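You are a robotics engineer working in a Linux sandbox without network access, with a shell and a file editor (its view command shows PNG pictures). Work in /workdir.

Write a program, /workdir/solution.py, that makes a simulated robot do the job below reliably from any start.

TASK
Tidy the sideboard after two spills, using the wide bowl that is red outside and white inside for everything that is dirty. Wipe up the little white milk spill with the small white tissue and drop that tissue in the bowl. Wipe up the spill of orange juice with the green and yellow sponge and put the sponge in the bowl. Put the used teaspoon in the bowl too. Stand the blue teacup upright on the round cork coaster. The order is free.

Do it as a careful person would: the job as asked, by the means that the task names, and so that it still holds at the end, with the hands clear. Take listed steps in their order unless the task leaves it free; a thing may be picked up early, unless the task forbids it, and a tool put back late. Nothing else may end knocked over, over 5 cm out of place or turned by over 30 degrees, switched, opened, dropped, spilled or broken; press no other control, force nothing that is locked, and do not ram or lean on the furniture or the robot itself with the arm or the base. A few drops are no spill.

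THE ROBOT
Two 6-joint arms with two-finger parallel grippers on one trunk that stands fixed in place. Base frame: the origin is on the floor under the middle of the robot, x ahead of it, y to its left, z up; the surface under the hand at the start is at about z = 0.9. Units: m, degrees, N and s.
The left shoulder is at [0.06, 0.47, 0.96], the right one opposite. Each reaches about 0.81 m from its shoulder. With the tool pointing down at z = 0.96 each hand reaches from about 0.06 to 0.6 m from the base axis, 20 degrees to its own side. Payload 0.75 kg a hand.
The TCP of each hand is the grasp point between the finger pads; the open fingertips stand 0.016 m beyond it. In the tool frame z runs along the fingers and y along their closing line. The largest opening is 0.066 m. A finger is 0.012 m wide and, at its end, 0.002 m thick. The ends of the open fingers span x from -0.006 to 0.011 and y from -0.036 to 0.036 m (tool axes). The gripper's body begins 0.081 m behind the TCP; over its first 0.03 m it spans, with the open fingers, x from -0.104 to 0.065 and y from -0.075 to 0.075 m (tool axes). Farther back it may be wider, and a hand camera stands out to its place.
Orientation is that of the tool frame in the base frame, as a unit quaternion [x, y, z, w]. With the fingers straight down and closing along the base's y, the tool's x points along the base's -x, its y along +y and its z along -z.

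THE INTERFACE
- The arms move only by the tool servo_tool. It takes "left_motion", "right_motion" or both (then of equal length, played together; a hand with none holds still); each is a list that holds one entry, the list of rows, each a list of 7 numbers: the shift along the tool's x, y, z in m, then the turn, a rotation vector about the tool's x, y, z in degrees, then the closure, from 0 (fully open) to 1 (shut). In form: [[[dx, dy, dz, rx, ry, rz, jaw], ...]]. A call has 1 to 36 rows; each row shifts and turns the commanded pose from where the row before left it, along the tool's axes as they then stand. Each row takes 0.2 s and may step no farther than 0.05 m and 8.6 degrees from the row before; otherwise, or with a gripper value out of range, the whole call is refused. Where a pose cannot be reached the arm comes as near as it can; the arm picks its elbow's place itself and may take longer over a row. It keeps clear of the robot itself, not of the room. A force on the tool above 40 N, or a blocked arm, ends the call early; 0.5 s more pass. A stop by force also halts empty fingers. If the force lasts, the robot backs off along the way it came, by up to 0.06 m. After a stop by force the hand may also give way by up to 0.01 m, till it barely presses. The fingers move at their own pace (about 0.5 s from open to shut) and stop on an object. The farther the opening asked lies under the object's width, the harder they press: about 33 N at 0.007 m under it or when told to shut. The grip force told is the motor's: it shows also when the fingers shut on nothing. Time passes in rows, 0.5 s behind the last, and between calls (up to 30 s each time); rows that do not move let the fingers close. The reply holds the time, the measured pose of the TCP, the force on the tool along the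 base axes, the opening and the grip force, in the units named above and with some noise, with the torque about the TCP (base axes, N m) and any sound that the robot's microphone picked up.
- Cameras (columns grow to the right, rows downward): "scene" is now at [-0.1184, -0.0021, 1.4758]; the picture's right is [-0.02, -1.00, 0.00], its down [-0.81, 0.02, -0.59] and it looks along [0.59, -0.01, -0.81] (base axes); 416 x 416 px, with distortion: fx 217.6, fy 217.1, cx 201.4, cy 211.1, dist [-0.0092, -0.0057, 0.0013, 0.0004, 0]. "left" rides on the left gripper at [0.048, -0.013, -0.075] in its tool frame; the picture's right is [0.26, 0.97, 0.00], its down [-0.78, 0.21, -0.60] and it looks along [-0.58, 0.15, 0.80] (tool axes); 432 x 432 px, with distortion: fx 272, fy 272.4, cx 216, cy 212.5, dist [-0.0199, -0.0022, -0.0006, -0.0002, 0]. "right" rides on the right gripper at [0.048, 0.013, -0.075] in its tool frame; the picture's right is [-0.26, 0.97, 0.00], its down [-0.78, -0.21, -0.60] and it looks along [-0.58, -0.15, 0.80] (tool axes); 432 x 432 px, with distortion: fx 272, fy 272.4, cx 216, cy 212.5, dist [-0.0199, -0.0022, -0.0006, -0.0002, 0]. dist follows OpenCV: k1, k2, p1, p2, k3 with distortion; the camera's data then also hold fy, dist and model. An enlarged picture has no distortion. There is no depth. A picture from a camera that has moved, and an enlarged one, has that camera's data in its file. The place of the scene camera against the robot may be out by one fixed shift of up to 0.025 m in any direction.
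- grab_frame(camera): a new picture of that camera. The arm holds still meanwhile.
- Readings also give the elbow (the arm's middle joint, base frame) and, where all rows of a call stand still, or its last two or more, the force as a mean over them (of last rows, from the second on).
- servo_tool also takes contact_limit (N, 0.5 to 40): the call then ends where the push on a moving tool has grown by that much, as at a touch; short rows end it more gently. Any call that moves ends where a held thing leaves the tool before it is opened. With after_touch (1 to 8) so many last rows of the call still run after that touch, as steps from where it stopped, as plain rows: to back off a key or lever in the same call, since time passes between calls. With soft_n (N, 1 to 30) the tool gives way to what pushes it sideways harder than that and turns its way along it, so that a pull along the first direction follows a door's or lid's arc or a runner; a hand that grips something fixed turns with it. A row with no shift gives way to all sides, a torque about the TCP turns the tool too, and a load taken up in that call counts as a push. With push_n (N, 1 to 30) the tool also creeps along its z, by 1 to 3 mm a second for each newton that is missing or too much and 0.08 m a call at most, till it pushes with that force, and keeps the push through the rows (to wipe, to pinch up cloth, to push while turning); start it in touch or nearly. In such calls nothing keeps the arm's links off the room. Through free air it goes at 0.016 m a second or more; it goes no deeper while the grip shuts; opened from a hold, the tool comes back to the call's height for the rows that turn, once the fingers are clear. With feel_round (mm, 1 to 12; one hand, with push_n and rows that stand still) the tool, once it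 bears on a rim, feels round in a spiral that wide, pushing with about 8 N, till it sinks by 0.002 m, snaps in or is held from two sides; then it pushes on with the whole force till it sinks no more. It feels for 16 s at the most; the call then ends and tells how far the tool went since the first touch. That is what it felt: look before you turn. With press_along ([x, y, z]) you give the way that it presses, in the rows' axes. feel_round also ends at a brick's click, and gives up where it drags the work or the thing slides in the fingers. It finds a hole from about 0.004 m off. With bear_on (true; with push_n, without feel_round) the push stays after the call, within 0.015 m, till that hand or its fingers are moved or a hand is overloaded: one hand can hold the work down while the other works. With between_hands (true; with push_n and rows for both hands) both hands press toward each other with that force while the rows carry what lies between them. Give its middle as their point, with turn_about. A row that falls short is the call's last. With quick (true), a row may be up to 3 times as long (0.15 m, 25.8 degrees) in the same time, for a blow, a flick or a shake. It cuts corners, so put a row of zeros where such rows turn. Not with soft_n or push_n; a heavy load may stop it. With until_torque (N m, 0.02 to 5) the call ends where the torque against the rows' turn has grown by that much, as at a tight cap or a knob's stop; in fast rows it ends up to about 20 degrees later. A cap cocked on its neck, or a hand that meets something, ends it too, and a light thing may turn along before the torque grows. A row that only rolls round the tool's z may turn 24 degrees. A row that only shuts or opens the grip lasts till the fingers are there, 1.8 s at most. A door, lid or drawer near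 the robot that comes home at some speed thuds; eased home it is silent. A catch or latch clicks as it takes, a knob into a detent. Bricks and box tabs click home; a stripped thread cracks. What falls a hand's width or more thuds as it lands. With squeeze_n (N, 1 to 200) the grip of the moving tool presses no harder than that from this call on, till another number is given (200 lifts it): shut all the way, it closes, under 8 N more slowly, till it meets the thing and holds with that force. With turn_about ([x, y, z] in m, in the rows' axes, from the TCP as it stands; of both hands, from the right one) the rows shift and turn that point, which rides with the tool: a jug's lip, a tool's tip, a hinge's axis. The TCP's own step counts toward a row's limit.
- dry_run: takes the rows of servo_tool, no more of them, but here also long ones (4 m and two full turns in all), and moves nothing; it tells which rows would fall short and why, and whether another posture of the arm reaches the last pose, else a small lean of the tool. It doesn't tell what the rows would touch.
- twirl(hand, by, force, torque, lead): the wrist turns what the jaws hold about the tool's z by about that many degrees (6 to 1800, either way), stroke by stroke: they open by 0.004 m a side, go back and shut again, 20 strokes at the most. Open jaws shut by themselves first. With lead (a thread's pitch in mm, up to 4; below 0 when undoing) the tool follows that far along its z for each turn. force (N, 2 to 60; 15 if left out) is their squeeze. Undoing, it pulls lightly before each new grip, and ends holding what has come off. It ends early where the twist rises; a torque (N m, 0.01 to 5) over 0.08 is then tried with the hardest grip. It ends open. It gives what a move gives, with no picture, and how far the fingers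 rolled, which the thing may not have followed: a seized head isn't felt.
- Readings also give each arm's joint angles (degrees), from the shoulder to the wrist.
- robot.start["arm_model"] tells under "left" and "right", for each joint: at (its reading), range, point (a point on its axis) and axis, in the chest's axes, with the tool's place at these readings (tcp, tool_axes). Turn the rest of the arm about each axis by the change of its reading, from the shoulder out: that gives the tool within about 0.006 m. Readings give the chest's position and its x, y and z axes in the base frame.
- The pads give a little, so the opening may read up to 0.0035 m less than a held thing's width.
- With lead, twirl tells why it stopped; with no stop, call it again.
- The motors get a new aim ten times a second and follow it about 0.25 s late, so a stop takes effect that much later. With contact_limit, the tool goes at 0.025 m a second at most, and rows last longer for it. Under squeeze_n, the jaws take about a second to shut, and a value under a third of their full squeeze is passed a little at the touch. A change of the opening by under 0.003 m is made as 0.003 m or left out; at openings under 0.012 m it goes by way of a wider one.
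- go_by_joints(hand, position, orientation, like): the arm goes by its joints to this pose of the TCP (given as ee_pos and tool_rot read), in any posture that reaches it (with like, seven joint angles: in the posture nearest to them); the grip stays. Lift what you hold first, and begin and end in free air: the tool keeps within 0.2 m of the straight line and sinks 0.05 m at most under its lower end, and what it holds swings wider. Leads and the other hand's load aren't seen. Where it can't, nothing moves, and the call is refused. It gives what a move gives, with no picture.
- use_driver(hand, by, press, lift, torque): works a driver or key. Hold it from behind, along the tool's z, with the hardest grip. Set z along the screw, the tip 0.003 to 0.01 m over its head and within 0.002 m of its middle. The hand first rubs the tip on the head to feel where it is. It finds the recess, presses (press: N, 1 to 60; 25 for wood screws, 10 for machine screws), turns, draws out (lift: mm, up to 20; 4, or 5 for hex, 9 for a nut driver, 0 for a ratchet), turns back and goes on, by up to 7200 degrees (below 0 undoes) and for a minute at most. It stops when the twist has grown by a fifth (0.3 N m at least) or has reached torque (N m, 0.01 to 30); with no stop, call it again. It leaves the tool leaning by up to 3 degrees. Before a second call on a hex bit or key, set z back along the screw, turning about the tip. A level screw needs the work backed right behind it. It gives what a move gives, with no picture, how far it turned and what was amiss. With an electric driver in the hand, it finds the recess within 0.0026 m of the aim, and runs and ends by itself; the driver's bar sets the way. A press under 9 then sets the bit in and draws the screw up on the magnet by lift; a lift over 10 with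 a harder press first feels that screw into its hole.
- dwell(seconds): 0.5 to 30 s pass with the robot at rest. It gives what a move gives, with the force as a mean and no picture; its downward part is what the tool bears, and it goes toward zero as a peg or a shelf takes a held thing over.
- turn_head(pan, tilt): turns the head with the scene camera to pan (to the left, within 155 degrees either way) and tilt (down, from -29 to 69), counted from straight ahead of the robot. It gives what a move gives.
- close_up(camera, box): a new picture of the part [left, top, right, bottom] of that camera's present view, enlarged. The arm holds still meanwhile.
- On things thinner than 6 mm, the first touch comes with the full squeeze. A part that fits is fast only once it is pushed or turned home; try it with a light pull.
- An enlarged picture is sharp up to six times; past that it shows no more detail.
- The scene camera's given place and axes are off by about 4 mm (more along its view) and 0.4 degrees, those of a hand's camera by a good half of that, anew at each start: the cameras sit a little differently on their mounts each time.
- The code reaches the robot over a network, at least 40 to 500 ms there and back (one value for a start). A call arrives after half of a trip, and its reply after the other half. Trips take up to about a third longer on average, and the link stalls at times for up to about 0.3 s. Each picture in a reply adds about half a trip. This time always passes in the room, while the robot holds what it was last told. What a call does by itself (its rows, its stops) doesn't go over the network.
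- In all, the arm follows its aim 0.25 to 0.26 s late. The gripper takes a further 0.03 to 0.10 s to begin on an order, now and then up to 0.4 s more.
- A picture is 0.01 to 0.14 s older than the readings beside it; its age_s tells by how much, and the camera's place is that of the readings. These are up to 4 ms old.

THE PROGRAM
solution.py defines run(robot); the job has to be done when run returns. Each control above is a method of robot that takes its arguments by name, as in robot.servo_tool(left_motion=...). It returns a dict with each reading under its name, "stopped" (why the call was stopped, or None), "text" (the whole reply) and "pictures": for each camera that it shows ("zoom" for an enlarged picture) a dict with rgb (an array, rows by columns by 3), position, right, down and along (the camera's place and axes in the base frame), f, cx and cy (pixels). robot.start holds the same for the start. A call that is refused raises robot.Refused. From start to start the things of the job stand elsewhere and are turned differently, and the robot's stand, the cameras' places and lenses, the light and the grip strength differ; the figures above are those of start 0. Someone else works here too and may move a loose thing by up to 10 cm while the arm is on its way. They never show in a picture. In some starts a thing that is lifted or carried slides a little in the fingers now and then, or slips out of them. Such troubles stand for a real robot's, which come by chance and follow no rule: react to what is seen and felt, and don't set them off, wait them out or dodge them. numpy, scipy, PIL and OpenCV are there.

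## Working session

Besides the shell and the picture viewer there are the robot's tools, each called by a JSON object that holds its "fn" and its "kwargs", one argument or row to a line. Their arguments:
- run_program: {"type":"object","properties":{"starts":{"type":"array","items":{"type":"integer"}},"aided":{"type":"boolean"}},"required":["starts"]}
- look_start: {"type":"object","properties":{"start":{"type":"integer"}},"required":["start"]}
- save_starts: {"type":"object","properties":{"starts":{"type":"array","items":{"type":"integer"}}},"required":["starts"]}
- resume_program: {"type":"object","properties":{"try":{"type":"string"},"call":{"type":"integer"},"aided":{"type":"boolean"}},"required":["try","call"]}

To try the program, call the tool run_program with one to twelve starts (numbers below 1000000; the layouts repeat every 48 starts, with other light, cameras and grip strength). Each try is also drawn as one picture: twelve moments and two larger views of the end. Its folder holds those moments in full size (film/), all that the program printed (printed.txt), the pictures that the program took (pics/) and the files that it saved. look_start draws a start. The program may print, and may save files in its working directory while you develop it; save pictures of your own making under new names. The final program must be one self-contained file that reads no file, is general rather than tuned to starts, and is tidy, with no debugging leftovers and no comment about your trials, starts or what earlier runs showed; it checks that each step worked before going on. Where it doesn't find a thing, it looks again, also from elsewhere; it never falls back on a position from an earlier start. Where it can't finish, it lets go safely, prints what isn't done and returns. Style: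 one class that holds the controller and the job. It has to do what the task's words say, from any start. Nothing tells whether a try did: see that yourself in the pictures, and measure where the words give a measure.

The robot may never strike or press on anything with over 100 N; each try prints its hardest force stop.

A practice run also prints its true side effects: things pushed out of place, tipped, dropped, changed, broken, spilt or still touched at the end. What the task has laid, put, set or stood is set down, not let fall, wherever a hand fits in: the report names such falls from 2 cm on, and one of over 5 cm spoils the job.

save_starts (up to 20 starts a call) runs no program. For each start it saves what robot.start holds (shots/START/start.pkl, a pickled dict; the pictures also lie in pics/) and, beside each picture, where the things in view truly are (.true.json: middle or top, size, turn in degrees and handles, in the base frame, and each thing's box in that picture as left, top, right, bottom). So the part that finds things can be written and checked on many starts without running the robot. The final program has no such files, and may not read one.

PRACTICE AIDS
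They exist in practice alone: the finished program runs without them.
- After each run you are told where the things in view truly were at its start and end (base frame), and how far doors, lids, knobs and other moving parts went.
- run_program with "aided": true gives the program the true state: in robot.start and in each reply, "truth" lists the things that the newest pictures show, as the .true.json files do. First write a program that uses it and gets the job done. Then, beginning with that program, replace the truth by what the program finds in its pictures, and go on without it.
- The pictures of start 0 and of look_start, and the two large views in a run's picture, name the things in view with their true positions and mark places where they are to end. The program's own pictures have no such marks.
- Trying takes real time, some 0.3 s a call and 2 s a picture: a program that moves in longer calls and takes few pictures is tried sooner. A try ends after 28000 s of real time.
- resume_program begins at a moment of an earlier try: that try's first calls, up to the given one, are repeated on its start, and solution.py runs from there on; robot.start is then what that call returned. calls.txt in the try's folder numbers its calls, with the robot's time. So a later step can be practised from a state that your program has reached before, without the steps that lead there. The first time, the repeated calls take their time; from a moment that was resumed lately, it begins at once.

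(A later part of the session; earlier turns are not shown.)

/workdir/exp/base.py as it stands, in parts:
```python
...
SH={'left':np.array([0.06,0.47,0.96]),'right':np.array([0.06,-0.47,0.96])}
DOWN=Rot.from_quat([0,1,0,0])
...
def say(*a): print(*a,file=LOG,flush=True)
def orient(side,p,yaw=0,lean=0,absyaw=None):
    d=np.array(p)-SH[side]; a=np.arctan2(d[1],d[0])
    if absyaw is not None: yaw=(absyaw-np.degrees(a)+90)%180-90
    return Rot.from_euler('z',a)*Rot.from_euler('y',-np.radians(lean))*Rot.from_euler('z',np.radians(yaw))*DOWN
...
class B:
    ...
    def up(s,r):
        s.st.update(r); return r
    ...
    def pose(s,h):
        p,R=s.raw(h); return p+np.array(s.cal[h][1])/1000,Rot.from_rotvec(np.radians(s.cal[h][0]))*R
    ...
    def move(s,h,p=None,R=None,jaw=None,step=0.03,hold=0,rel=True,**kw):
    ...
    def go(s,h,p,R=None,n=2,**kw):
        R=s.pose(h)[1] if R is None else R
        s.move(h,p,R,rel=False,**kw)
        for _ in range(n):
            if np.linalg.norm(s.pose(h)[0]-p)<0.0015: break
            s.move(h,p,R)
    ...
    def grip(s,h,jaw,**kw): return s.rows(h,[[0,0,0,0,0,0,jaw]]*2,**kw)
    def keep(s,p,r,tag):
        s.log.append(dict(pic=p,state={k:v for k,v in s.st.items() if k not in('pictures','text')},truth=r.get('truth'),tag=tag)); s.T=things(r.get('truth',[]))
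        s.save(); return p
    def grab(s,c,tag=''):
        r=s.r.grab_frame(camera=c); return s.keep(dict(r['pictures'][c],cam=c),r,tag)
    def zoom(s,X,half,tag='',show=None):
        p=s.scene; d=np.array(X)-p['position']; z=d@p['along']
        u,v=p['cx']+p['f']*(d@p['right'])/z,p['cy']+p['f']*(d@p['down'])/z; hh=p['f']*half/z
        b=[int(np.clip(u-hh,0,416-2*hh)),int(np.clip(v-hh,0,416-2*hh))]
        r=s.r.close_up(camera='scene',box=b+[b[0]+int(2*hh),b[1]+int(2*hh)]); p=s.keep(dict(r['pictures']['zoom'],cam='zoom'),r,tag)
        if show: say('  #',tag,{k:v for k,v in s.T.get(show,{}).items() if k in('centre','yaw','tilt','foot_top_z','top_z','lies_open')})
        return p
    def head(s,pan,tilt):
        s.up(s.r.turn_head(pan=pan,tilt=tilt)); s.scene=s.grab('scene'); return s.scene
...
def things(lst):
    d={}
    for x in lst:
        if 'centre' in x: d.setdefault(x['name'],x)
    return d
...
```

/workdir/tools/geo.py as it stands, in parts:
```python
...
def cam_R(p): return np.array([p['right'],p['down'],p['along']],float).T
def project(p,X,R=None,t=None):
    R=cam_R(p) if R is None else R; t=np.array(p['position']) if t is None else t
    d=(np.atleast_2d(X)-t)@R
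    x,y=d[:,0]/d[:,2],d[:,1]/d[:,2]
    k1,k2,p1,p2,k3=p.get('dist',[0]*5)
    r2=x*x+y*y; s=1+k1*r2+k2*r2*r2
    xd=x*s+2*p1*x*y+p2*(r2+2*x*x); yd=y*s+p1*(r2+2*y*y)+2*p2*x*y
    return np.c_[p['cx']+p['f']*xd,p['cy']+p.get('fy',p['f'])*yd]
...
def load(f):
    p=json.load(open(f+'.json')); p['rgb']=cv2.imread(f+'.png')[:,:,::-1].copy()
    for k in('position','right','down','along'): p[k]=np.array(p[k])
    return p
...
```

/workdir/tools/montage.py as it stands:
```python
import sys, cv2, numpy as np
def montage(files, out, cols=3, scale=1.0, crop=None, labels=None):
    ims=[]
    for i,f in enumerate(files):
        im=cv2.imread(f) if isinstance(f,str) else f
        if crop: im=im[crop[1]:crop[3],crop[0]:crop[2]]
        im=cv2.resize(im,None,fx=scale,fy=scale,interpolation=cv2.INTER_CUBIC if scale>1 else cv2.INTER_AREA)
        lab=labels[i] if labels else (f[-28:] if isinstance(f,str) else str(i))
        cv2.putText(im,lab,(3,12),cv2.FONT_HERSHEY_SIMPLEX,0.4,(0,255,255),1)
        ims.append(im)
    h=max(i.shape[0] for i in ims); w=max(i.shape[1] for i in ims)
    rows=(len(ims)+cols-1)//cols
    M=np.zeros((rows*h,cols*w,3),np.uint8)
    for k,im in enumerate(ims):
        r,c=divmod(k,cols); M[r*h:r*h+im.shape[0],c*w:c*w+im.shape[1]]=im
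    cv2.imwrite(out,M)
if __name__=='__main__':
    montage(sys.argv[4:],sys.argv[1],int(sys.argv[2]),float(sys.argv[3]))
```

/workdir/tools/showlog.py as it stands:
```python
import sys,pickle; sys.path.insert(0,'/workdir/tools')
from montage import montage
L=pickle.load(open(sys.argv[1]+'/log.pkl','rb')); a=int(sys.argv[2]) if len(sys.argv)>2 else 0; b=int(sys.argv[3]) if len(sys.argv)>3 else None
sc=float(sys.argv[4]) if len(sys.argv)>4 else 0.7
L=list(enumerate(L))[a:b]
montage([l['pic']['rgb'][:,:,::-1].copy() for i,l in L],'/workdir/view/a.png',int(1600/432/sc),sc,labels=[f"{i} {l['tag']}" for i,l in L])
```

View /workdir/view/a.png

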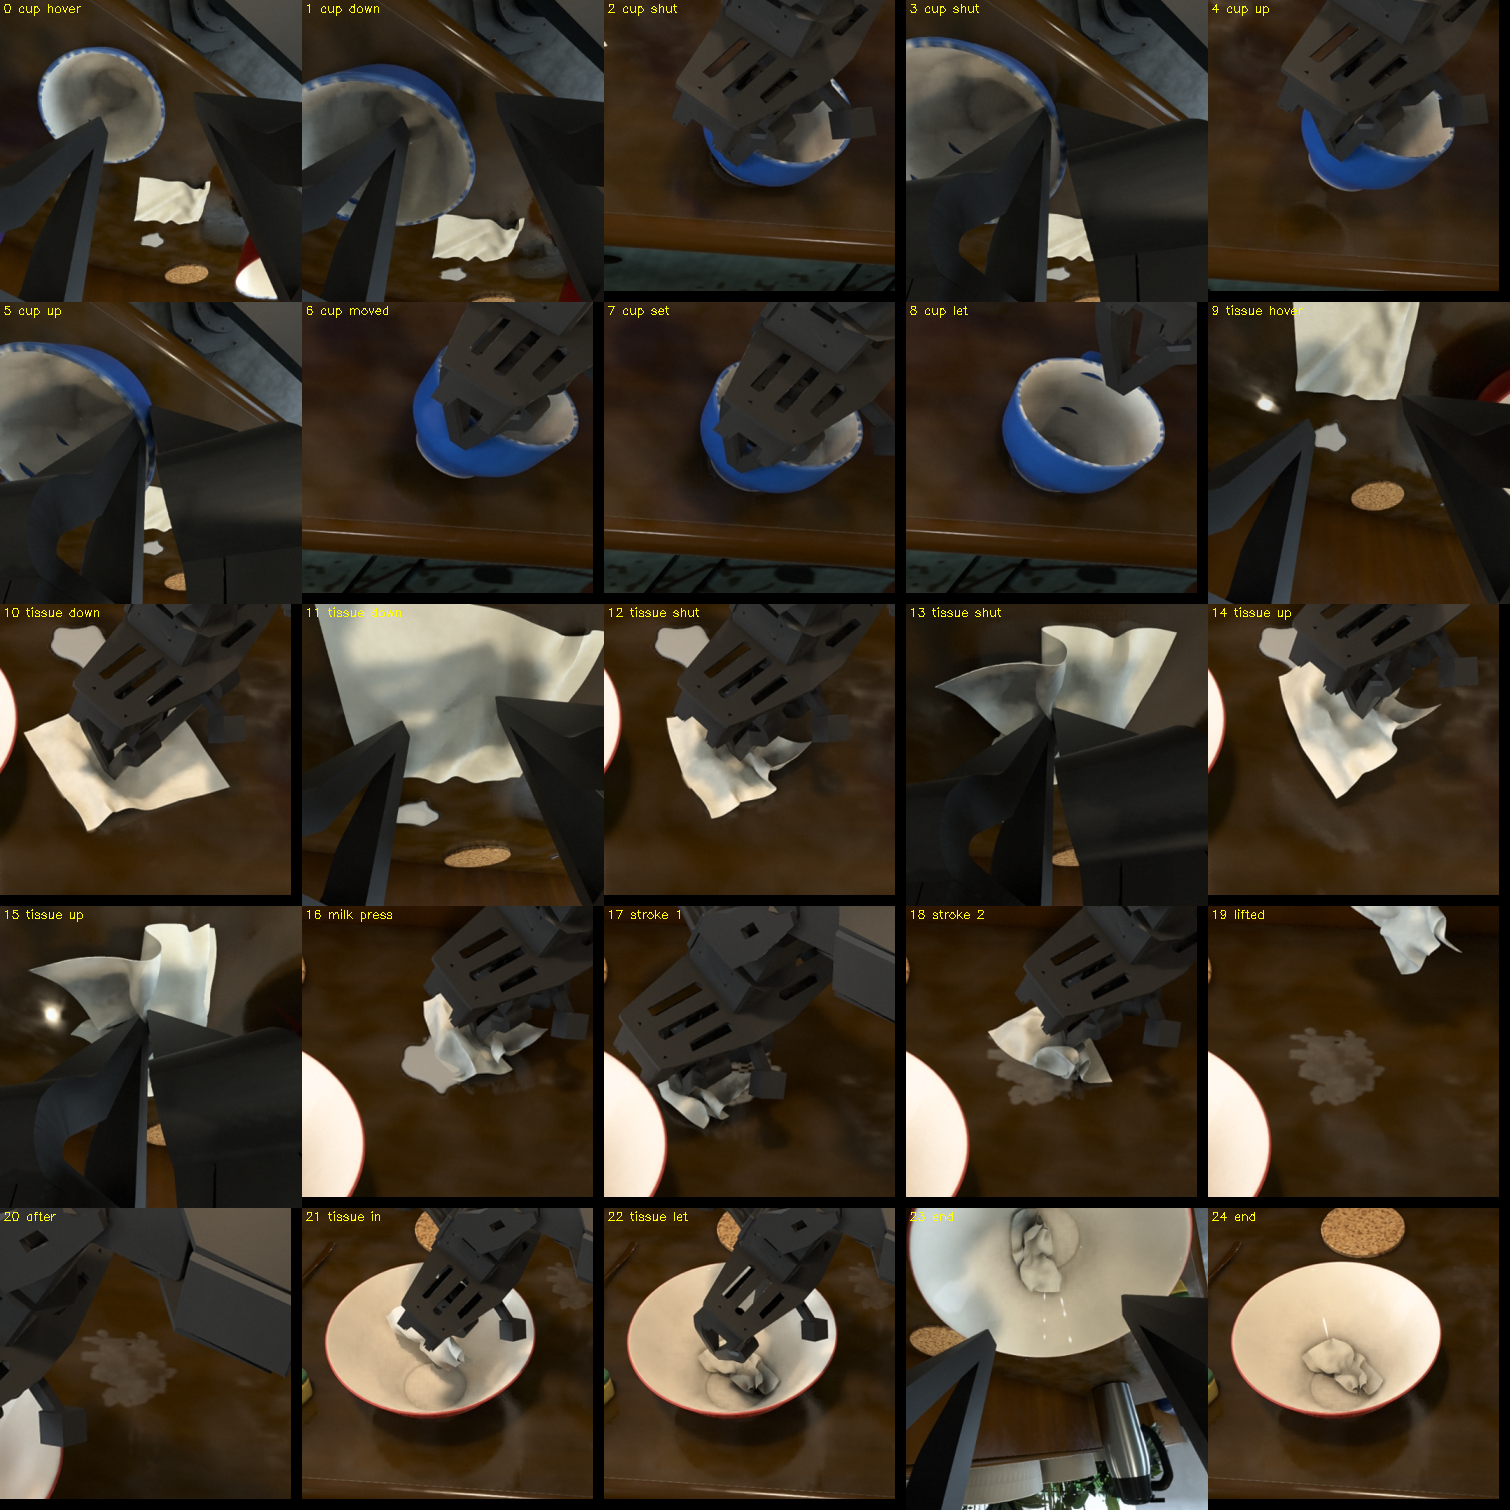

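```bash
cd /workdir; cat > exp/e4.py <<'E'
def run(robot):
    b=B(robot,{'left':([1.3,-0.5,-0.7],[-1.5,-1.2,-2.5]),'right':([-2.3,-1.8,2],[2,8,-8])}); b.scene=robot.start['pictures']['scene']
    T=things(robot.start['truth']); bowl=np.array(T['noodle bowl']['centre']); h='right'
    c=np.array(T['small tissue']['centre']); c[2]=0.9; R=orient(h,c,lean=12)
    m=np.array([0.52,-0.048,0.9]); u=(m-SH[h])*[1,1,0]; u/=np.linalg.norm(u); v=np.cross(Z,u)
    b.zoom(m,0.08,'milk')
    b.go(h,c+0.12*Z,R,jaw=0.2); b.go(h,c+0.03*Z,R)
    for k in range(6): b.rows(h,[[*R.inv().apply([0,0,-0.005]),0,0,0,0.2]])
    b.grip(h,1); b.go(h,c+0.06*Z,R,n=1)
    R=orient(h,m,lean=24)
    def wipe(h,m,R,pts,zs,zt,jaw):
        b.go(h,m+pts[0]+(zt+0.035)*Z,R,n=0); b.go(h,m+pts[0]+(zt+0.015)*Z,R,n=1)
        for k in range(zs): b.rows(h,[[*R.inv().apply([0,0,-0.005]),0,0,0,jaw]])
        rows=[]
        for a,c in zip(pts[:-1],pts[1:]):
            n=int(np.ceil(np.linalg.norm(c-a)/0.01)); rows+=[[*R.inv().apply((c-a)/n),0,0,0,jaw]]*n
        for k in range(0,len(rows),18): b.rows(h,rows[k:k+18])
        b.go(h,m+pts[-1]+0.08*Z,R,n=0)
    def away(tag,waits=()):
        b.go(h,np.array([0.40,-0.25,1.1]),DOWN,n=0); b.zoom(m,0.08,tag+' %.0f'%b.st['time'])
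        for w in waits: b.up(robot.dwell(seconds=w)); b.zoom(m,0.08,tag+' %.0f'%b.st['time'])
    wipe(h,m,R,[-0.04*v,0.04*v],5,0.015,1); away('one',(15,30))
    wipe(h,m,R,[-0.045*v-0.02*u,0.045*v-0.02*u,0.045*v,-0.045*v,-0.045*v+0.02*u,0.045*v+0.02*u],5,0.015,1); away('three',(15,))
    wipe(h,m,R,[-0.045*v-0.02*u,0.045*v-0.02*u,0.045*v,-0.045*v,-0.045*v+0.02*u,0.045*v+0.02*u],5,0.015,1); away('six',(15,))
    h='left'; j=np.array([0.345,0.355,0.9]); b.zoom(j,0.1,'juice')
    k=np.array(T['sponge']['corners'])[:,:2]; e=max([k[1]-k[0],k[2]-k[1]],key=np.linalg.norm); c=np.r_[k.mean(0),0.9]
    R=orient(h,c,absyaw=np.degrees(np.arctan2(e[1],e[0]))); c=c+R.apply([0,-0.002,0])
    b.go(h,c+0.2*Z,R); b.go(h,c+0.12*Z,R); b.go(h,c+0.054*Z,R,n=3); b.grab(h,'sponge near')
    for z in(0.049,0.044,0.036,0.026): b.move(h,c+z*Z,R)
    b.grab(h,'sponge down'); b.grip(h,0.24); b.zoom(c,0.1,'sponge shut','sponge'); b.go(h,c+0.06*Z,R,n=1); b.grab(h,'up')
    def away(tag,waits=()):
        b.go(h,np.array([0.22,0.52,1.1]),R,n=0); b.zoom(j,0.1,tag+' %.0f'%b.st['time'],'sponge')
        for w in waits: b.up(robot.dwell(seconds=w)); b.zoom(j,0.1,tag+' %.0f'%b.st['time'])
    Y=np.array([0,1.,0])
    wipe(h,j,R,[-0.06*Y,0.06*Y],4,0.027,0.24); away('one',(10,20))
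    wipe(h,j,R,[-0.06*Y,0.06*Y,-0.06*Y],4,0.027,0.24); away('three',(10,))
    t=np.array([bowl[0],bowl[1],0]); b.go(h,t+1.05*Z,R,n=0); b.go(h,t+0.96*Z,R);  b.zoom(bowl,0.14,'sponge in','sponge'); b.grip(h,0); b.move(h,t+1.12*Z); b.go(h,np.array([0.25,0.45,1.15]),DOWN,n=0); b.zoom(bowl,0.14,'sponge let','sponge')
E
cat exp/base.py exp/e4.py > solution.py
```

```text
(no output)
```

{"fn": "run_program", "kwargs": {
  "starts": [9],
  "aided": true
}}

```text
start 9: the program ran to its end; ended at 279 s after 118 calls; force stops 0; side effects: tissue is still touched; picture: runs/008_start9/film.png
truly, at the start (base frame, m): small tissue middle [0.409, -0.083, 0.905], its own corners [[0.348, -0.063, 0.9], [0.39, -0.151, 0.9], [0.475, -0.113, 0.906], [0.429, -0.017, 0.9]], 92% lying open; noodle bowl middle [0.356, 0.087, 0.942], turned -177.0 degrees; teaspoon middle [0.502, 0.252, 0.907], turned 167.0 degrees; sponge middle [0.318, 0.257, 0.916]; teacup middle [0.31, -0.232, 0.931], turned -7.0 degrees; coaster top [0.604, 0.093, 0.906], turned 22.0 degrees; purple towel middle [0.578, -0.568, 1.111], its own corners [[0.589, -0.306, 0.903], [0.48, -0.881, 0.906], [0.689, -0.922, 1.101], [0.701, -0.26, 1.101]], 24% lying open; spare vacuum jug middle [0.595, -0.405, 1.067], turned 107.0 degrees; spare vacuum jug middle [0.595, -0.58, 1.067], turned 107.0 degrees; spare vacuum jug middle [0.594, -0.755, 1.055], turned 107.0 degrees; coaster middle [0.604, 0.093, 0.903], turned 22.0 degrees
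truly, at the end (base frame, m): small tissue middle [0.395, -0.261, 1.083], its own corners [[0.371, -0.26, 1.074], [0.359, -0.278, 1.089], [0.393, -0.284, 1.059], [0.4, -0.268, 1.06]], 17% lying open; noodle bowl middle [0.356, 0.087, 0.942], turned -177.0 degrees; teaspoon middle [0.502, 0.252, 0.907], turned 167.0 degrees; sponge middle [0.383, 0.27, 0.933]; teacup middle [0.31, -0.232, 0.931], turned -7.0 degrees; coaster top [0.604, 0.093, 0.906], turned 22.0 degrees; water jug lid middle [0.552, 0.62, 1.226], turned to -0.0 degrees (shut 0.0, open 80.0); water jug middle [0.532, 0.624, 1.058], turned -11.0 degrees; purple towel middle [0.578, -0.568, 1.111], its own corners [[0.589, -0.306, 0.903], [0.48, -0.881, 0.906], [0.689, -0.922, 1.101], [0.701, -0.26, 1.101]], 24% lying open; spare vacuum jug middle [0.595, -0.58, 1.067], turned 107.0 degrees; centre drawer middle [0.404, -0.089, 0.748], slid to 0.0 (shut 0.0, open 0.268); jug end drawer middle [0.404, 0.455, 0.748], slid to 0.0 (shut 0.0, open 0.268)
truly, parts that move: centre drawer slides from 0 (shut) to 268 (open) mm: 0 at the start, 0 to 0 on the way, 0 at the end; jug end drawer slides from 0 (shut) to 268 (open) mm: 0 at the start, 0 to 0 on the way, 0 at the end; water jug lid turns from 0 (shut) to 80 (open) degrees: -0 at the start, -0 to -0 on the way, -0 at the end
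```

```bash
cd /workdir; cut -c1-190 runs/008_start9/log.txt | sed 's/lag \[[^]]*\]//' | grep "^l\|#\|stopped" | tail -48; python tools/showlog.py runs/008_start9 0 30 0.6
```

```text
l 167.6 aim [0.317 0.255 1.1  ] err [ 1.8 -1.8 -3.8]  F [ 12. -11.   7.] g 0.0659 0.1 
l 168.7 aim [0.317 0.255 1.1  ] err [ 0.5 -0.6 -1. ]  F [11. -8.  7.] g 0.0659 0.1 
l 170.1 aim [0.317 0.255 1.02 ] err [ 0.2 -0.5  1.9]  F [ 4. -2.  6.] g 0.0659 0.1 
l 171.1 aim [0.317 0.255 1.02 ] err [-0.5 -0.1  1. ]  F [-4.  3. -1.] g 0.0659 0.1 
l 172.5 aim [0.317 0.255 0.954] err [-0.9  0.8  5.8]  F [ 2. -3.  6.] g 0.0659 0.1 
l 173.6 aim [0.317 0.255 0.954] err [0.2 0.1 0.1]  F [2. 1. 6.] g 0.0659 0.1 
l 175.1 aim [0.317 0.255 0.949] err [ 0.3 -0.7 -0.5]  F [1. 0. 7.] g 0.0659 0.1 
l 176.1 aim [0.317 0.255 0.944] err [ 0.5 -0.5  0.4]  F [ 2. -2.  6.] g 0.0659 0.1 
l 177.1 aim [0.317 0.255 0.936] err [-0.1 -0.8  0.5]  F [ 2. -0.  8.] g 0.0659 0.1 
l 178.2 aim [0.317 0.255 0.926] err [-1.  -1.2  1.4]  F [ 0. -2.  9.] g 0.0659 0.1 
l 180.1 at [0.3159 0.254  0.926 ]  F [-0. -1.  7.] g 0.0512 3.6 
  # sponge shut {'centre': [0.317, 0.256, 0.92], 'top_z': 0.943}
l 181.8 aim [0.317 0.255 0.96 ] err [-3.7  1.1 -8.8]  F [ 0. -1. -8.] g 0.0509 3.1 
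l 183.3 aim [0.317 0.255 0.96 ] err [ 0.4 -0.6  1.2]  F [-3.  1. -1.] g 0.0499 0.0 ['stopped in row 1 (left hand): the held thing left the tool; the commanded po
l 185.1 aim [0.345 0.295 0.962] err [-0.9 -0.9 -1. ]  F [ 3. -4.  2.] g 0.0499 0.0 
l 186.1 aim [0.345 0.295 0.942] err [ 0.2 -0.4  5.7]  F [2. 0. 6.] g 0.0499 0.0 
l 187.2 aim [0.345 0.295 0.942] err [ 0.2 -0.2 -0.5]  F [-4.  2.  4.] g 0.0499 0.1 
l 188.2 at [0.3455 0.2945 0.938 ]  F [ 2.  1. 10.] g 0.0499 0.0 
l 189.3 at [0.3459 0.2942 0.9345]  F [ 1. -0. 11.] g 0.0499 0.2 
l 190.3 at [0.3466 0.2939 0.931 ]  F [ 1.  0. 12.] g 0.0499 0.0 
l 191.3 at [0.3472 0.2936 0.9275]  F [ 1.  0. 16.] g 0.0499 0.2 
l 194.6 at [0.3457 0.4104 0.9147]  F [13. -6.  0.] g 0.0496 0.0 
l 196.0 aim [0.345 0.415 0.98 ] err [-0.7 -0.1 -4.3]  F [ 2. -1. -9.] g 0.0499 0.0 
l 198.2 aim [0.22 0.52 1.1 ] err [ 0.  -0.7 -4.5]  F [ 2. -0. -8.] g 0.0499 0.1 
  # one 198 {'centre': [0.335, 0.304, 0.933], 'top_z': 0.965}
l 234.2 aim [0.345 0.295 0.962] err [-5.   1.1  3.1]  F [-10.   6.  -1.] g 0.0502 0.3 
l 235.2 aim [0.345 0.295 0.942] err [ 0.3 -2.   5.4]  F [ 0. -2.  6.] g 0.0499 0.1 
l 236.2 aim [0.345 0.295 0.942] err [-0.3  0.1  0.2]  F [ 1. -1.  8.] g 0.0499 0.1 
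l 237.3 at [0.3449 0.2952 0.9383]  F [ 1. -2. 10.] g 0.0499 0.1 
l 238.3 at [0.3451 0.2951 0.9341]  F [ 2. -2. 12.] g 0.0499 0.0 
l 239.3 at [0.3458 0.2949 0.9308]  F [ 1. -2. 14.] g 0.0499 0.1 
l 240.4 at [0.3468 0.2948 0.927 ]  F [ 1. -3. 18.] g 0.0499 0.1 
l 244.9 at [0.34   0.3578 0.916 ]  F [-11.   5.  -1.] g 0.0499 0.1 
l 247.0 at [0.3423 0.2983 0.9176]  F [-11.   7.  -2.] g 0.0499 0.0 
l 248.4 aim [0.345 0.295 0.98 ] err [  0.    0.3 -12.6]  F [ 1. -0. -8.] g 0.0499 0.0 
l 251.2 aim [0.22 0.52 1.1 ] err [ 4.  -1.8 -6.2]  F [ 3.  0. -7.] g 0.0499 0.1 
  # three 251 {'centre': [0.383, 0.27, 0.933], 'top_z': 0.965}
l 267.1 aim [0.356 0.087 1.05 ] err [-1.1  2.6  1.1]  F [-12.  17.  -9.] g 0.0499 0.1 
l 268.5 aim [0.356 0.087 0.96 ] err [-0.9  1.4 -1.5]  F [ 5. -7.  4.] g 0.0499 0.0 
l 269.6 aim [0.356 0.087 0.96 ] err [-0.3  1.7 -2.2]  F [-9. 13. -4.] g 0.0499 0.0 
l 270.6 aim [0.356 0.087 0.96 ] err [ 1.7 -1.   3.2]  F [-11.  14.  -4.] g 0.0499 0.2 
  # sponge in {'centre': [0.383, 0.27, 0.933], 'top_z': 0.965}
l 273.0 at [0.3577 0.0858 0.9632]  F [ 6. -6.  4.] g 0.0659 0.0 
l 275.0 aim [0.356 0.087 1.12 ] err [-1.  -1.3  1.2]  F [-13.  16. -12.] g 0.0659 0.0 
l 278.8 aim [0.25 0.45 1.15] err [ 6.5 -0.8 -1.1]  F [9. 0. 7.] g 0.0659 0.2 
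  # sponge let {'centre': [0.383, 0.27, 0.933], 'top_z': 0.965}
```

View /workdir/view/a.png

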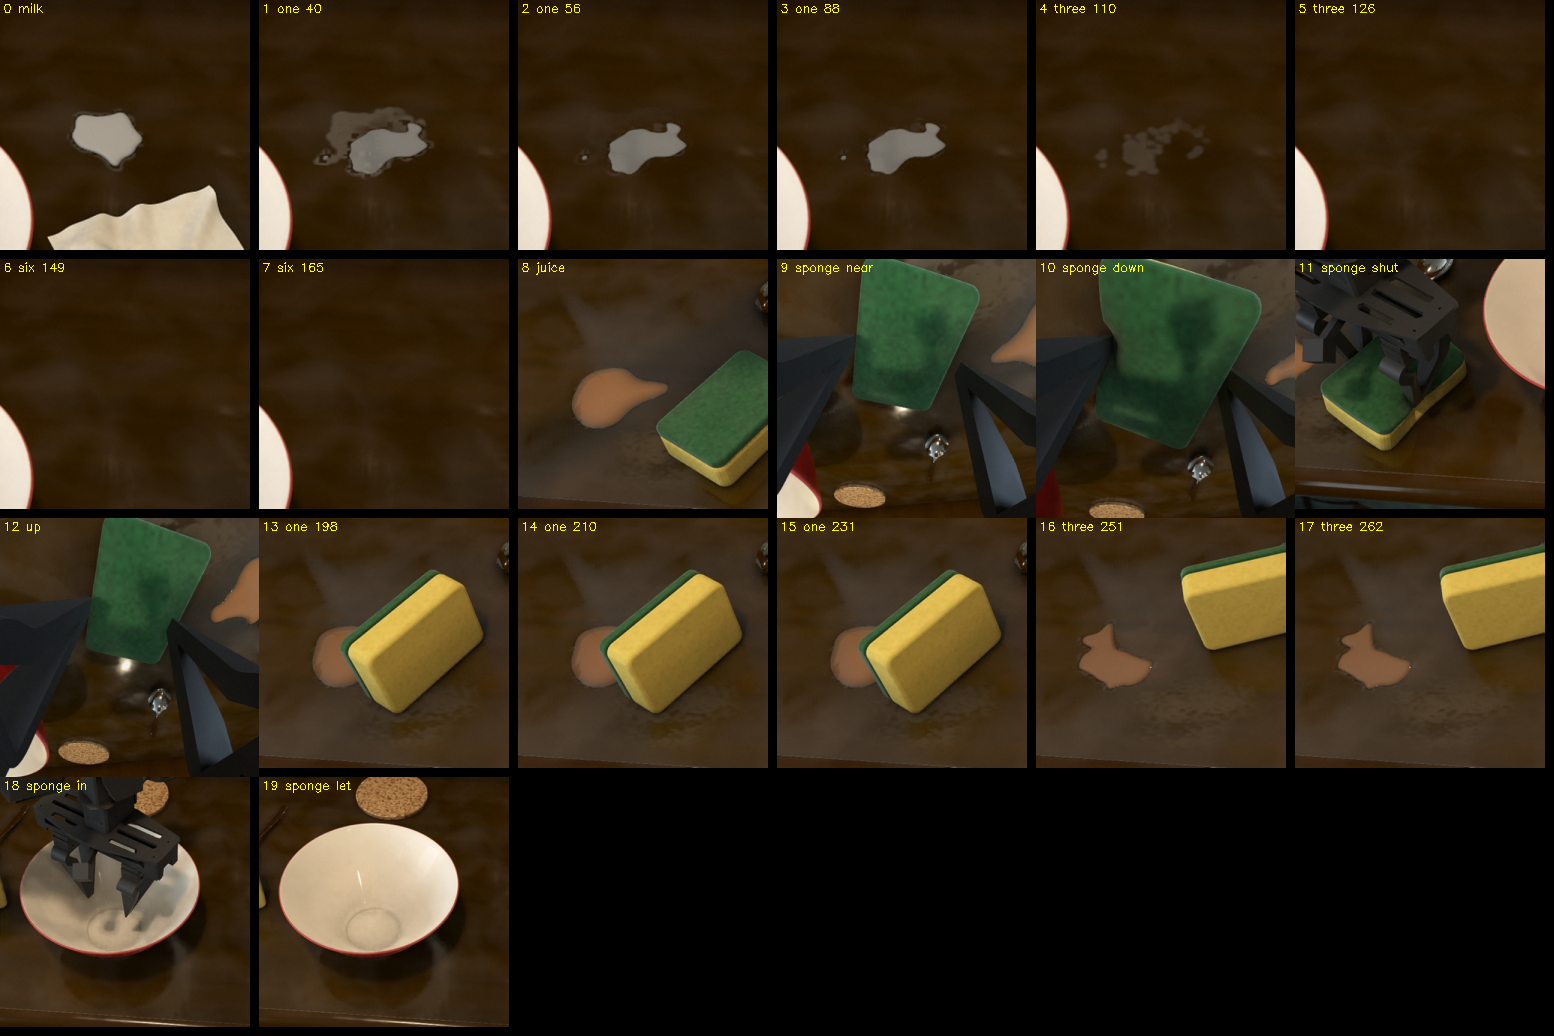

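```bash
cd /workdir; cat > exp/e5.py <<'E'
def path(b,h,poses,jaw,**kw):
    p0,R0=b.pose(h); pc,Rc=b.cmd[h]; rows=[]; pa,Ra=pc,Rc
    for p,R in poses:
        pe,Re=pc+p-p0,R*R0.inv()*Rc
        rows.append([*Ra.inv().apply(pe-pa),*np.degrees((Ra.inv()*Re).as_rotvec()),jaw]); pa,Ra=pe,Re
    return b.rows(h,rows,**kw)
def run(robot):
    b=B(robot,{'left':([1.1,-0.8,-0.7],[-1.5,-1.2,-2.5]),'right':([-2.3,-1.8,2],[2,8,-8])}); b.scene=robot.start['pictures']['scene']
    T=things(robot.start['truth']); h='left'; b.T=T
    def sp():
        k=np.array(b.T['sponge']['corners'])[:,:2]; e=max([k[1]-k[0],k[2]-k[1]],key=np.linalg.norm); return np.r_[k.mean(0),0.9],np.degrees(np.arctan2(e[1],e[0]))
    for s,dz,dr,dyaw in((1,0,0,0),(-1,0,0,0),(1,0.003,2,4),(-1,-0.003,-2,-4),(1,-0.003,-2,0),(-1,0.003,2,0)):
        c,yaw=sp(); say('#### trial',s,dz,dr,dyaw,c,yaw)
        R=orient(h,c,absyaw=yaw+dyaw); y=s*R.apply([0,1,0])
        def at(lat,z,th):
            Rr=R*Rot.from_euler('x',-s*np.radians(th+dr)); tip=c+(lat-0.033)*y+(z+dz)*Z
            return tip-Rr.apply([0,-s*0.033,0.016]),Rr
        p,Rr=at(-0.007,0.09,15); b.go(h,p,Rr,n=0,jaw=0); p,Rr=at(-0.007,0.045,15); b.go(h,p,Rr,n=1)
        p,Rr=at(-0.007,0.024,15); b.move(h,p,Rr,step=0.01); b.move(h,p,Rr)
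        p,Rr=at(0.004,0.024,15); b.move(h,p,Rr,step=0.003); b.grab(h,'pushed')
        path(b,h,[at(0.004+0.006*k/6,0.024,15-15*k/6) for k in range(1,7)],0); b.grab(h,'rolled')
        p,Rr=at(0.012,0.009,0); b.move(h,p,Rr,step=0.004); b.grab(h,'down')
        b.grip(h,0.3); b.zoom(c,0.1,'shut','sponge')
        b.move(h,p+0.04*Z); b.grab(h,'up')
        p=np.r_[0.32,0.27,0.926]; b.go(h,p+0.02*Z,R,n=1); b.move(h,p,R,step=0.01); b.grip(h,0); b.move(h,p+0.1*Z,step=0.01); b.zoom(c,0.1,'let','sponge')
        if b.T['sponge']['top_z']>0.94: break
E
cat exp/base.py exp/e5.py > solution.py
```

```text
(no output)
```

{"fn": "run_program", "kwargs": {
  "starts": [9],
  "aided": true
}}

```text
start 9: the program ran to its end; ended at 78 s after 63 calls; force stops 0; side effects: sponge is still touched; sponge was laid on the spill, not wiped over it; picture: runs/009_start9/film.png
truly, at the start (base frame, m): small tissue middle [0.409, -0.083, 0.905], its own corners [[0.348, -0.063, 0.9], [0.39, -0.151, 0.9], [0.475, -0.113, 0.906], [0.429, -0.017, 0.9]], 92% lying open; noodle bowl middle [0.356, 0.087, 0.942], turned -177.0 degrees; teaspoon middle [0.502, 0.252, 0.907], turned 167.0 degrees; sponge middle [0.318, 0.257, 0.916]; teacup middle [0.31, -0.232, 0.931], turned -7.0 degrees; coaster top [0.604, 0.093, 0.906], turned 22.0 degrees; purple towel middle [0.578, -0.568, 1.111], its own corners [[0.589, -0.306, 0.903], [0.48, -0.881, 0.906], [0.689, -0.922, 1.101], [0.701, -0.26, 1.101]], 24% lying open; spare vacuum jug middle [0.595, -0.405, 1.067], turned 107.0 degrees; spare vacuum jug middle [0.595, -0.58, 1.067], turned 107.0 degrees; spare vacuum jug middle [0.594, -0.755, 1.055], turned 107.0 degrees; coaster middle [0.604, 0.093, 0.903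], turned 22.0 degrees
truly, at the end (base frame, m): small tissue middle [0.409, -0.083, 0.905], its own corners [[0.348, -0.063, 0.9], [0.39, -0.151, 0.9], [0.475, -0.113, 0.906], [0.429, -0.017, 0.9]], 92% lying open; noodle bowl middle [0.356, 0.087, 0.942], turned -177.0 degrees; teaspoon middle [0.502, 0.252, 0.907], turned 167.0 degrees; sponge middle [0.326, 0.277, 0.972]; teacup middle [0.31, -0.232, 0.931], turned -7.0 degrees; coaster top [0.604, 0.093, 0.906], turned 22.0 degrees; purple towel middle [0.578, -0.568, 1.111], its own corners [[0.589, -0.306, 0.903], [0.48, -0.881, 0.906], [0.689, -0.922, 1.101], [0.701, -0.26, 1.101]], 24% lying open; spare vacuum jug middle [0.595, -0.405, 1.067], turned 107.0 degrees; spare vacuum jug middle [0.595, -0.58, 1.067], turned 107.0 degrees; jug end drawer middle [0.404, 0.455, 0.748], slid to 0.0 (shut 0.0, open 0.268); coaster middle [0.604, 0.093, 0.903], turned 22.0 degrees; spare vacuum jug middle [0.594, -0.755, 1.055], turned 107.0 degrees; water jug middle [0.532, 0.624, 1.058], turned -11.0 degrees
truly, parts that move: jug end drawer slides from 0 (shut) to 268 (open) mm: 0 at the start, 0 to 0 on the way, 0 at the end; centre drawer slides from 0 (shut) to 268 (open) mm: 0 at the start, 0 to 0 on the way, 0 at the end
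```

```bash
cd /workdir; cut -c1-190 runs/009_start9/log.txt | sed 's/lag \[[^]]*\]//' | grep "#\|stopped\| at "; python tools/showlog.py runs/009_start9 0 30 0.6
```

```text
#### trial 1 0 0 0 [0.318 0.257 0.9  ] 151.4403795216802
l 10.7 at [0.3226 0.2664 0.9381]  F [ 11. -10.   0.] g 0.0659 0.1 
l 14.7 at [0.3243 0.2668 0.9299]  F [ 5. -3.  6.] g 0.0474 4.3 
  # shut {'centre': [0.326, 0.268, 0.916], 'top_z': 0.932}
l 22.6 at [0.3202 0.2695 0.9297]  F [-4.  1. -2.] g 0.0659 0.0 
  # let {'centre': [0.322, 0.273, 0.916], 'top_z': 0.932}
#### trial -1 0 0 0 [0.3215 0.273  0.9   ] 147.3807569288072
l 36.2 at [0.3146 0.2654 0.9375]  F [ 4. -1.  0.] g 0.0659 0.0 
l 40.2 at [0.3154 0.2612 0.931 ]  F [ 4. -2.  8.] g 0.0474 3.8 
  # shut {'centre': [0.318, 0.265, 0.916], 'top_z': 0.932}
l 48.3 at [0.3194 0.2709 0.9285]  F [-4.  2. -3.] g 0.0659 0.0 
  # let {'centre': [0.321, 0.274, 0.916], 'top_z': 0.932}
#### trial 1 0.003 2 4 [0.321 0.274 0.9  ] 148.60054251665878
l 61.8 at [0.3263 0.2816 0.9389]  F [12. -9.  1.] g 0.0659 0.0 
l 66.0 at [0.3261 0.2833 0.9309]  F [ 9. -8.  3.] g 0.0464 4.2 
  # shut {'centre': [0.328, 0.286, 0.916], 'top_z': 0.932}
l 69.8 aim [0.32  0.27  0.946] err [ 6.3 10.6 16.9]  F [ 1. -0. -1.] g 0.0464 4.0 ['stopped in row 1 (left hand): the held thing left the tool; the commanded pos
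l 74.6 at [0.3205 0.2685 0.9287]  F [-3.  2. -2.] g 0.0656 0.1 
  # let {'centre': [0.326, 0.277, 0.972], 'top_z': 0.999}
```

View /workdir/view/a.png

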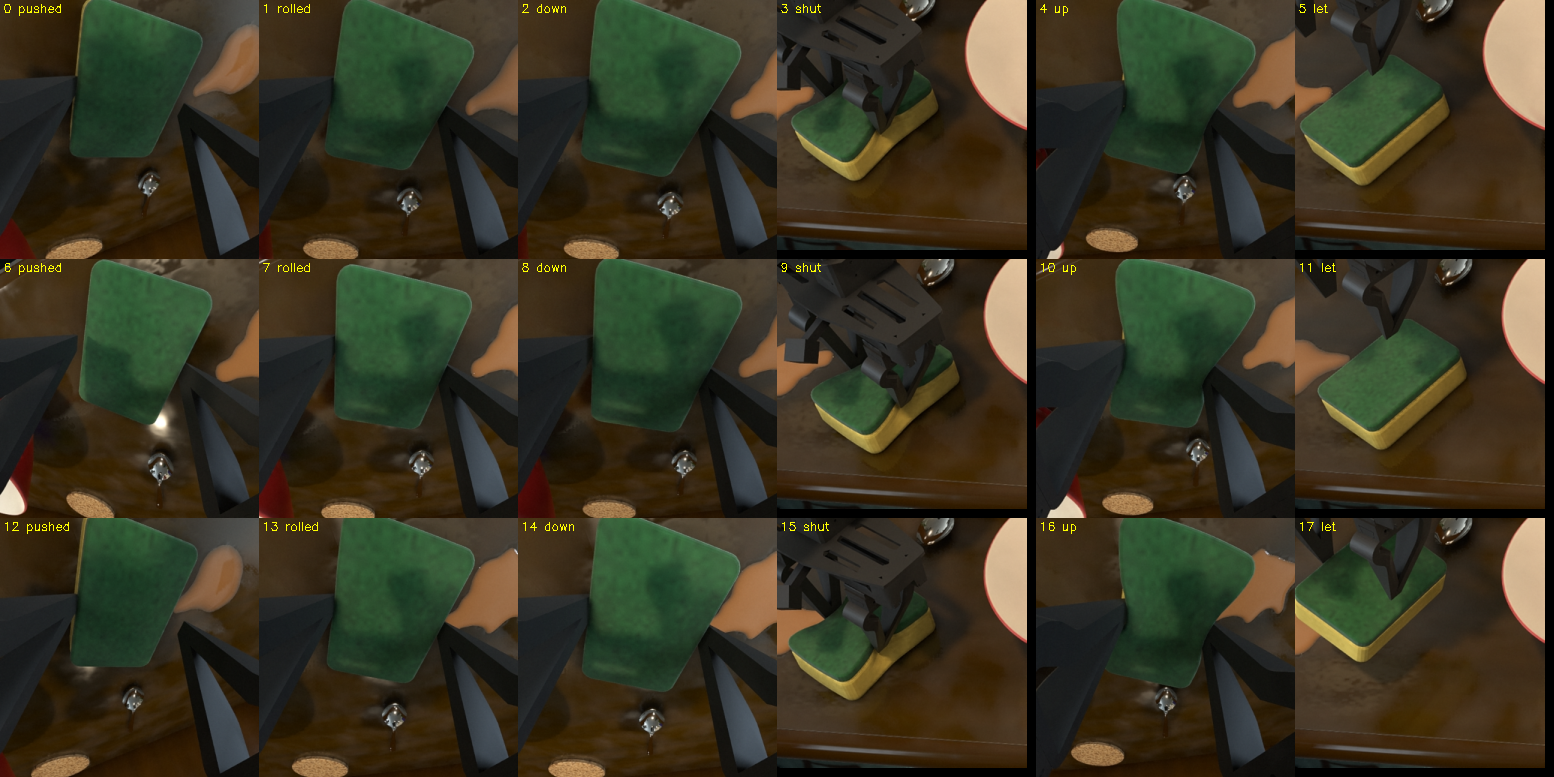

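```bash
cd /workdir; cat > exp/e6.py <<'E'
def run(robot):
    b=B(robot); b.scene=robot.start['pictures']['scene']; h='left'
    b.go('right',np.array([0.17,-0.66,1.16]),orient('right',[0.17,-0.66,1.16]),n=0)
    b.go('left',np.array([0.17,0.66,1.16]),orient('left',[0.17,0.66,1.16]),n=0)
    b.head(0,47); b.head(65,40); b.head(-65,40); b.head(20,25)
    p=np.array([0.3,0.15,1.2])
    b.go(h,np.array([0.3,0.4,1.2]),DOWN,n=0)
    for yaw,jaw in((110,0),(20,0),(20,1),(-70,1)):
        R=Rot.from_euler('z',np.radians(yaw))*Rot.from_euler('y',0)*DOWN
        R=Rot.from_rotvec(np.radians(-20)*np.array([-0.34,0.94,0]))*R
        b.go(h,p,R,n=0,jaw=jaw,hold=3); b.zoom(p-R.apply([0,0,0.09]),0.15,f'{yaw}')
E
cat exp/base.py exp/e6.py > solution.py
```

```text
(no output)
```

{"fn": "run_program", "kwargs": {
  "starts": [9],
  "aided": true
}}

```text
start 9: the program ran to its end; ended at 37 s after 19 calls; force stops 0; side effects: sponge was laid on the spill, not wiped over it; picture: runs/010_start9/film.png
truly, at the start (base frame, m): small tissue middle [0.409, -0.083, 0.905], its own corners [[0.348, -0.063, 0.9], [0.39, -0.151, 0.9], [0.475, -0.113, 0.906], [0.429, -0.017, 0.9]], 92% lying open; noodle bowl middle [0.356, 0.087, 0.942], turned -177.0 degrees; teaspoon middle [0.502, 0.252, 0.907], turned 167.0 degrees; sponge middle [0.318, 0.257, 0.916]; teacup middle [0.31, -0.232, 0.931], turned -7.0 degrees; coaster top [0.604, 0.093, 0.906], turned 22.0 degrees; purple towel middle [0.578, -0.568, 1.111], its own corners [[0.589, -0.306, 0.903], [0.48, -0.881, 0.906], [0.689, -0.922, 1.101], [0.701, -0.26, 1.101]], 24% lying open; spare vacuum jug middle [0.595, -0.405, 1.067], turned 107.0 degrees; spare vacuum jug middle [0.595, -0.58, 1.067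], turned 107.0 degrees; spare vacuum jug middle [0.594, -0.755, 1.055], turned 107.0 degrees; coaster middle [0.604, 0.093, 0.903], turned 22.0 degrees
truly, at the end (base frame, m): small tissue middle [0.409, -0.083, 0.905], its own corners [[0.348, -0.063, 0.9], [0.39, -0.151, 0.9], [0.475, -0.113, 0.906], [0.429, -0.017, 0.9]], 92% lying open; noodle bowl middle [0.356, 0.087, 0.942], turned -177.0 degrees; teaspoon middle [0.502, 0.252, 0.907], turned 167.0 degrees; sponge middle [0.318, 0.257, 0.916]; teacup middle [0.31, -0.232, 0.931], turned -7.0 degrees; coaster top [0.604, 0.093, 0.906], turned 22.0 degrees; purple towel middle [0.578, -0.568, 1.111], its own corners [[0.589, -0.306, 0.903], [0.48, -0.881, 0.906], [0.689, -0.922, 1.101], [0.701, -0.26, 1.101]], 24% lying open; coaster middle [0.604, 0.093, 0.903], turned 22.0 degrees; spare vacuum jug middle [0.595, -0.58, 1.067], turned 107.0 degrees
truly, parts that move: water jug lid turns from 0 (shut) to 80 (open) degrees: -0 at the start, -0 to -0 on the way, -0 at the end
```

```bash
cd /workdir; cat > exp/an2.py <<'E'
import sys; sys.path.insert(0,'/workdir/tools')
from geo import *; from montage import montage
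import itertools
L=pickle.load(open('runs/010_start9/log.pkl','rb'))
ims=[l['pic']['rgb'][:,:,::-1].copy() for l in L[:4]]
for l in L[4:]:
    p=dict(l['pic']); im=(255*(p['rgb'][:,:,::-1]/255.)**0.55).astype(np.uint8).copy()
    t=p['position']+np.array([12.3,-14.5,-12])/1000; R=Rot.from_rotvec(np.radians([0.2,-0.4,-0.1])).as_matrix()@cam_R(p)
    tcp=np.array(l['state']['left_ee_pos'])+np.array([-1.5,-1.2,-2.5])/1000; Rt=Rot.from_rotvec(np.radians([1.3,-0.5,-0.7]))*Rot.from_quat(l['state']['left_tool_rot'])
    def box(x,y,z,col):
        C=np.array(list(itertools.product(x,y,z))); uv=project(p,tcp+Rt.apply(C),R,t).round().astype(int)
        for i in range(8):
            for j in(1,2,4):
                if not i&j: cv2.line(im,tuple(uv[i].tolist()),tuple(uv[i|j].tolist()),col,1,cv2.LINE_AA)
    box((-0.104,0.065),(-0.075,0.075),(-0.111,-0.081),(0,255,255))
    box((-0.03,0.03),(-0.075,0.075),(-0.111,-0.081),(255,255,0))
    box((-0.006,0.011),(-0.036,0.036),(0.0,0.016),(0,0,255))
    box((-0.02,0.02),(-0.02,0.02),(-0.2,-0.2),(0,255,0))
    ims.append(im)
montage(ims,'view/a.png',4,0.98)
E
python exp/an2.py
```

```text
(no output)
```

View /workdir/view/a.png

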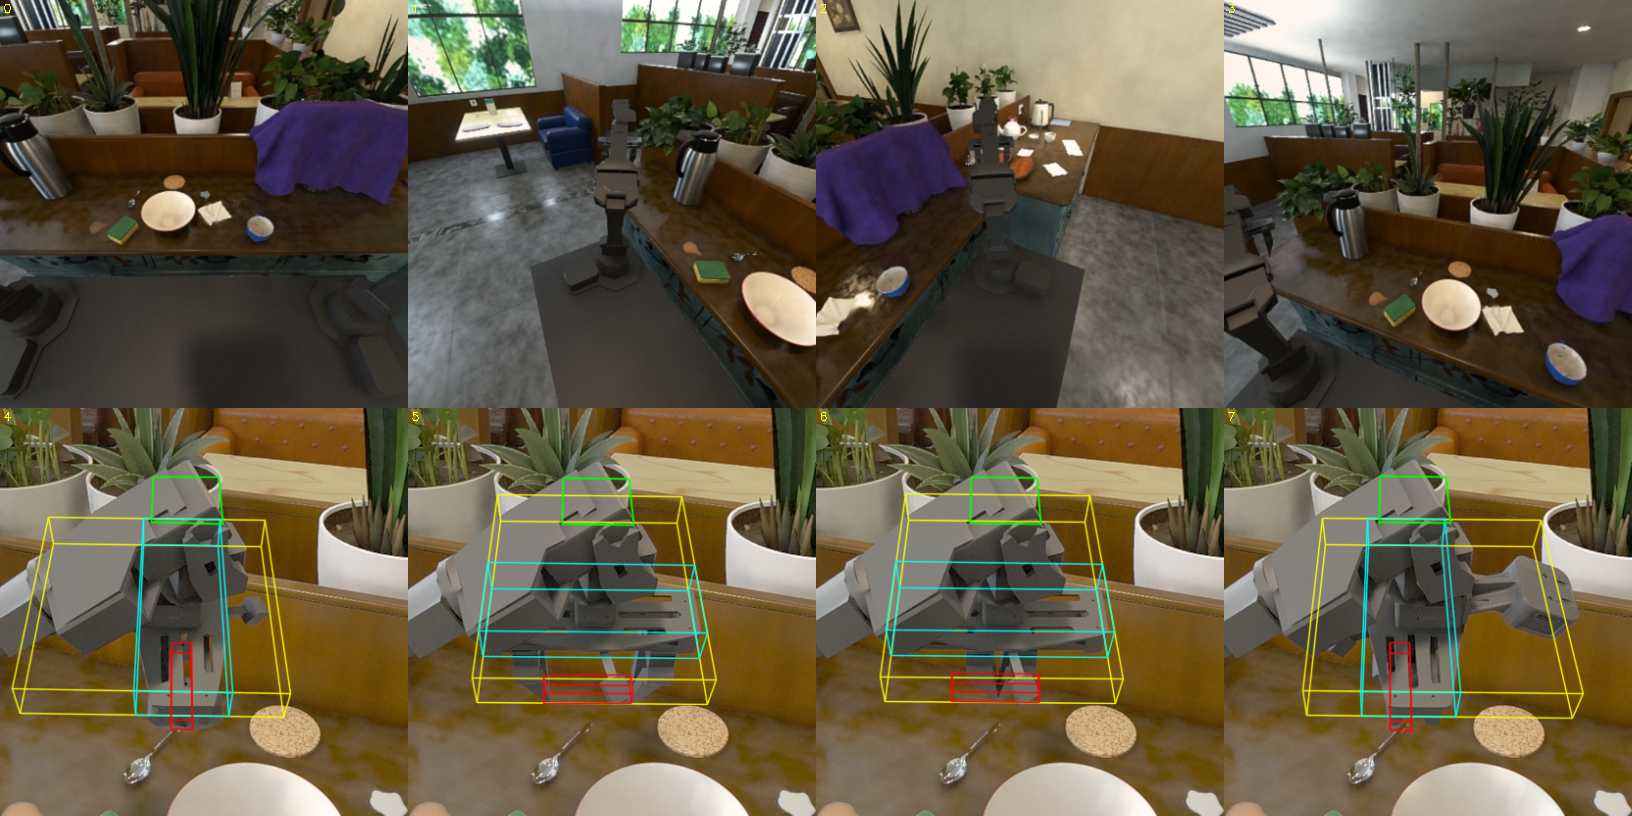

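```bash
cd /workdir; cat > exp/e7.py <<'E'
def run(robot):
    b=B(robot); b.scene=robot.start['pictures']['scene']
    park={h:np.array([0.17,0.66*s,1.16]) for h,s in(('left',1),('right',-1))}
    def home(h):
        q=np.array([0.27,0.47*np.sign(park[h][1]),1.17]); b.go(h,q,DOWN,n=0,step=0.045); b.go(h,park[h],orient(h,park[h]),n=0,step=0.045)
    for h in park: home(h)
    T=things(robot.start['truth']); bowl=np.array(T['noodle bowl']['centre'])*[1,1,0]
    p=b.head(float(np.degrees(np.arctan2(bowl[1],0.6))),45); T.update(b.T)
    v=int(p['cy']-60)
    for u in(0,139,277):
        r=robot.close_up(camera='scene',box=[u,v,u+139,v+139]); b.keep(dict(r['pictures']['zoom'],cam='zoom'),r,'tile'); T.update(b.T)
    def view(h,p,yaw,lean,tag):
        p=np.array(p,float)
        while True:
            R=orient(h,p,yaw,lean); w=p-R.apply([0,0,0.2])
            if np.linalg.norm(w-SH[h])<0.58 or lean>45: break
            lean+=2
        b.go(h,p,R,n=0,hold=1,step=0.04); b.grab(h,tag); T.update(b.T)
    b.go('left',np.array([0.27,0.47,1.17]),DOWN,n=0,step=0.045)
    view('left',bowl+[-0.07,0.14,1.17],45,0,'cal'); view('left',bowl+[0.02,0.14,1.12],-10,0,'cal'); view('left',bowl+[0.08,0.17,1.12],35,0,'cal')
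    sp=np.array(T['sponge']['centre']); view('left',sp+[-0.02,0.01,0.14],0,0,'sponge')
    co=np.array(T['coaster']['centre']); u=(co-SH['left'])*[1,1,0]; u/=np.linalg.norm(u); view('left',co-0.08*u+0.17*Z,0,20,'coaster')
    home('left')
    b.go('right',np.array([0.27,-0.47,1.17]),DOWN,n=0,step=0.045)
    view('right',bowl+[-0.08,-0.25,1.17],-35,0,'cal'); view('right',bowl+[-0.02,-0.2,1.13],15,0,'cal')
    cu=np.array(T['teacup']['centre']); view('right',cu+[-0.02,-0.01,0.14],0,0,'cup')
    home('right'); pickle.dump(T,open('truth.pkl','wb'))
E
cat exp/base.py exp/e7.py > solution.py
```

```text
(no output)
```

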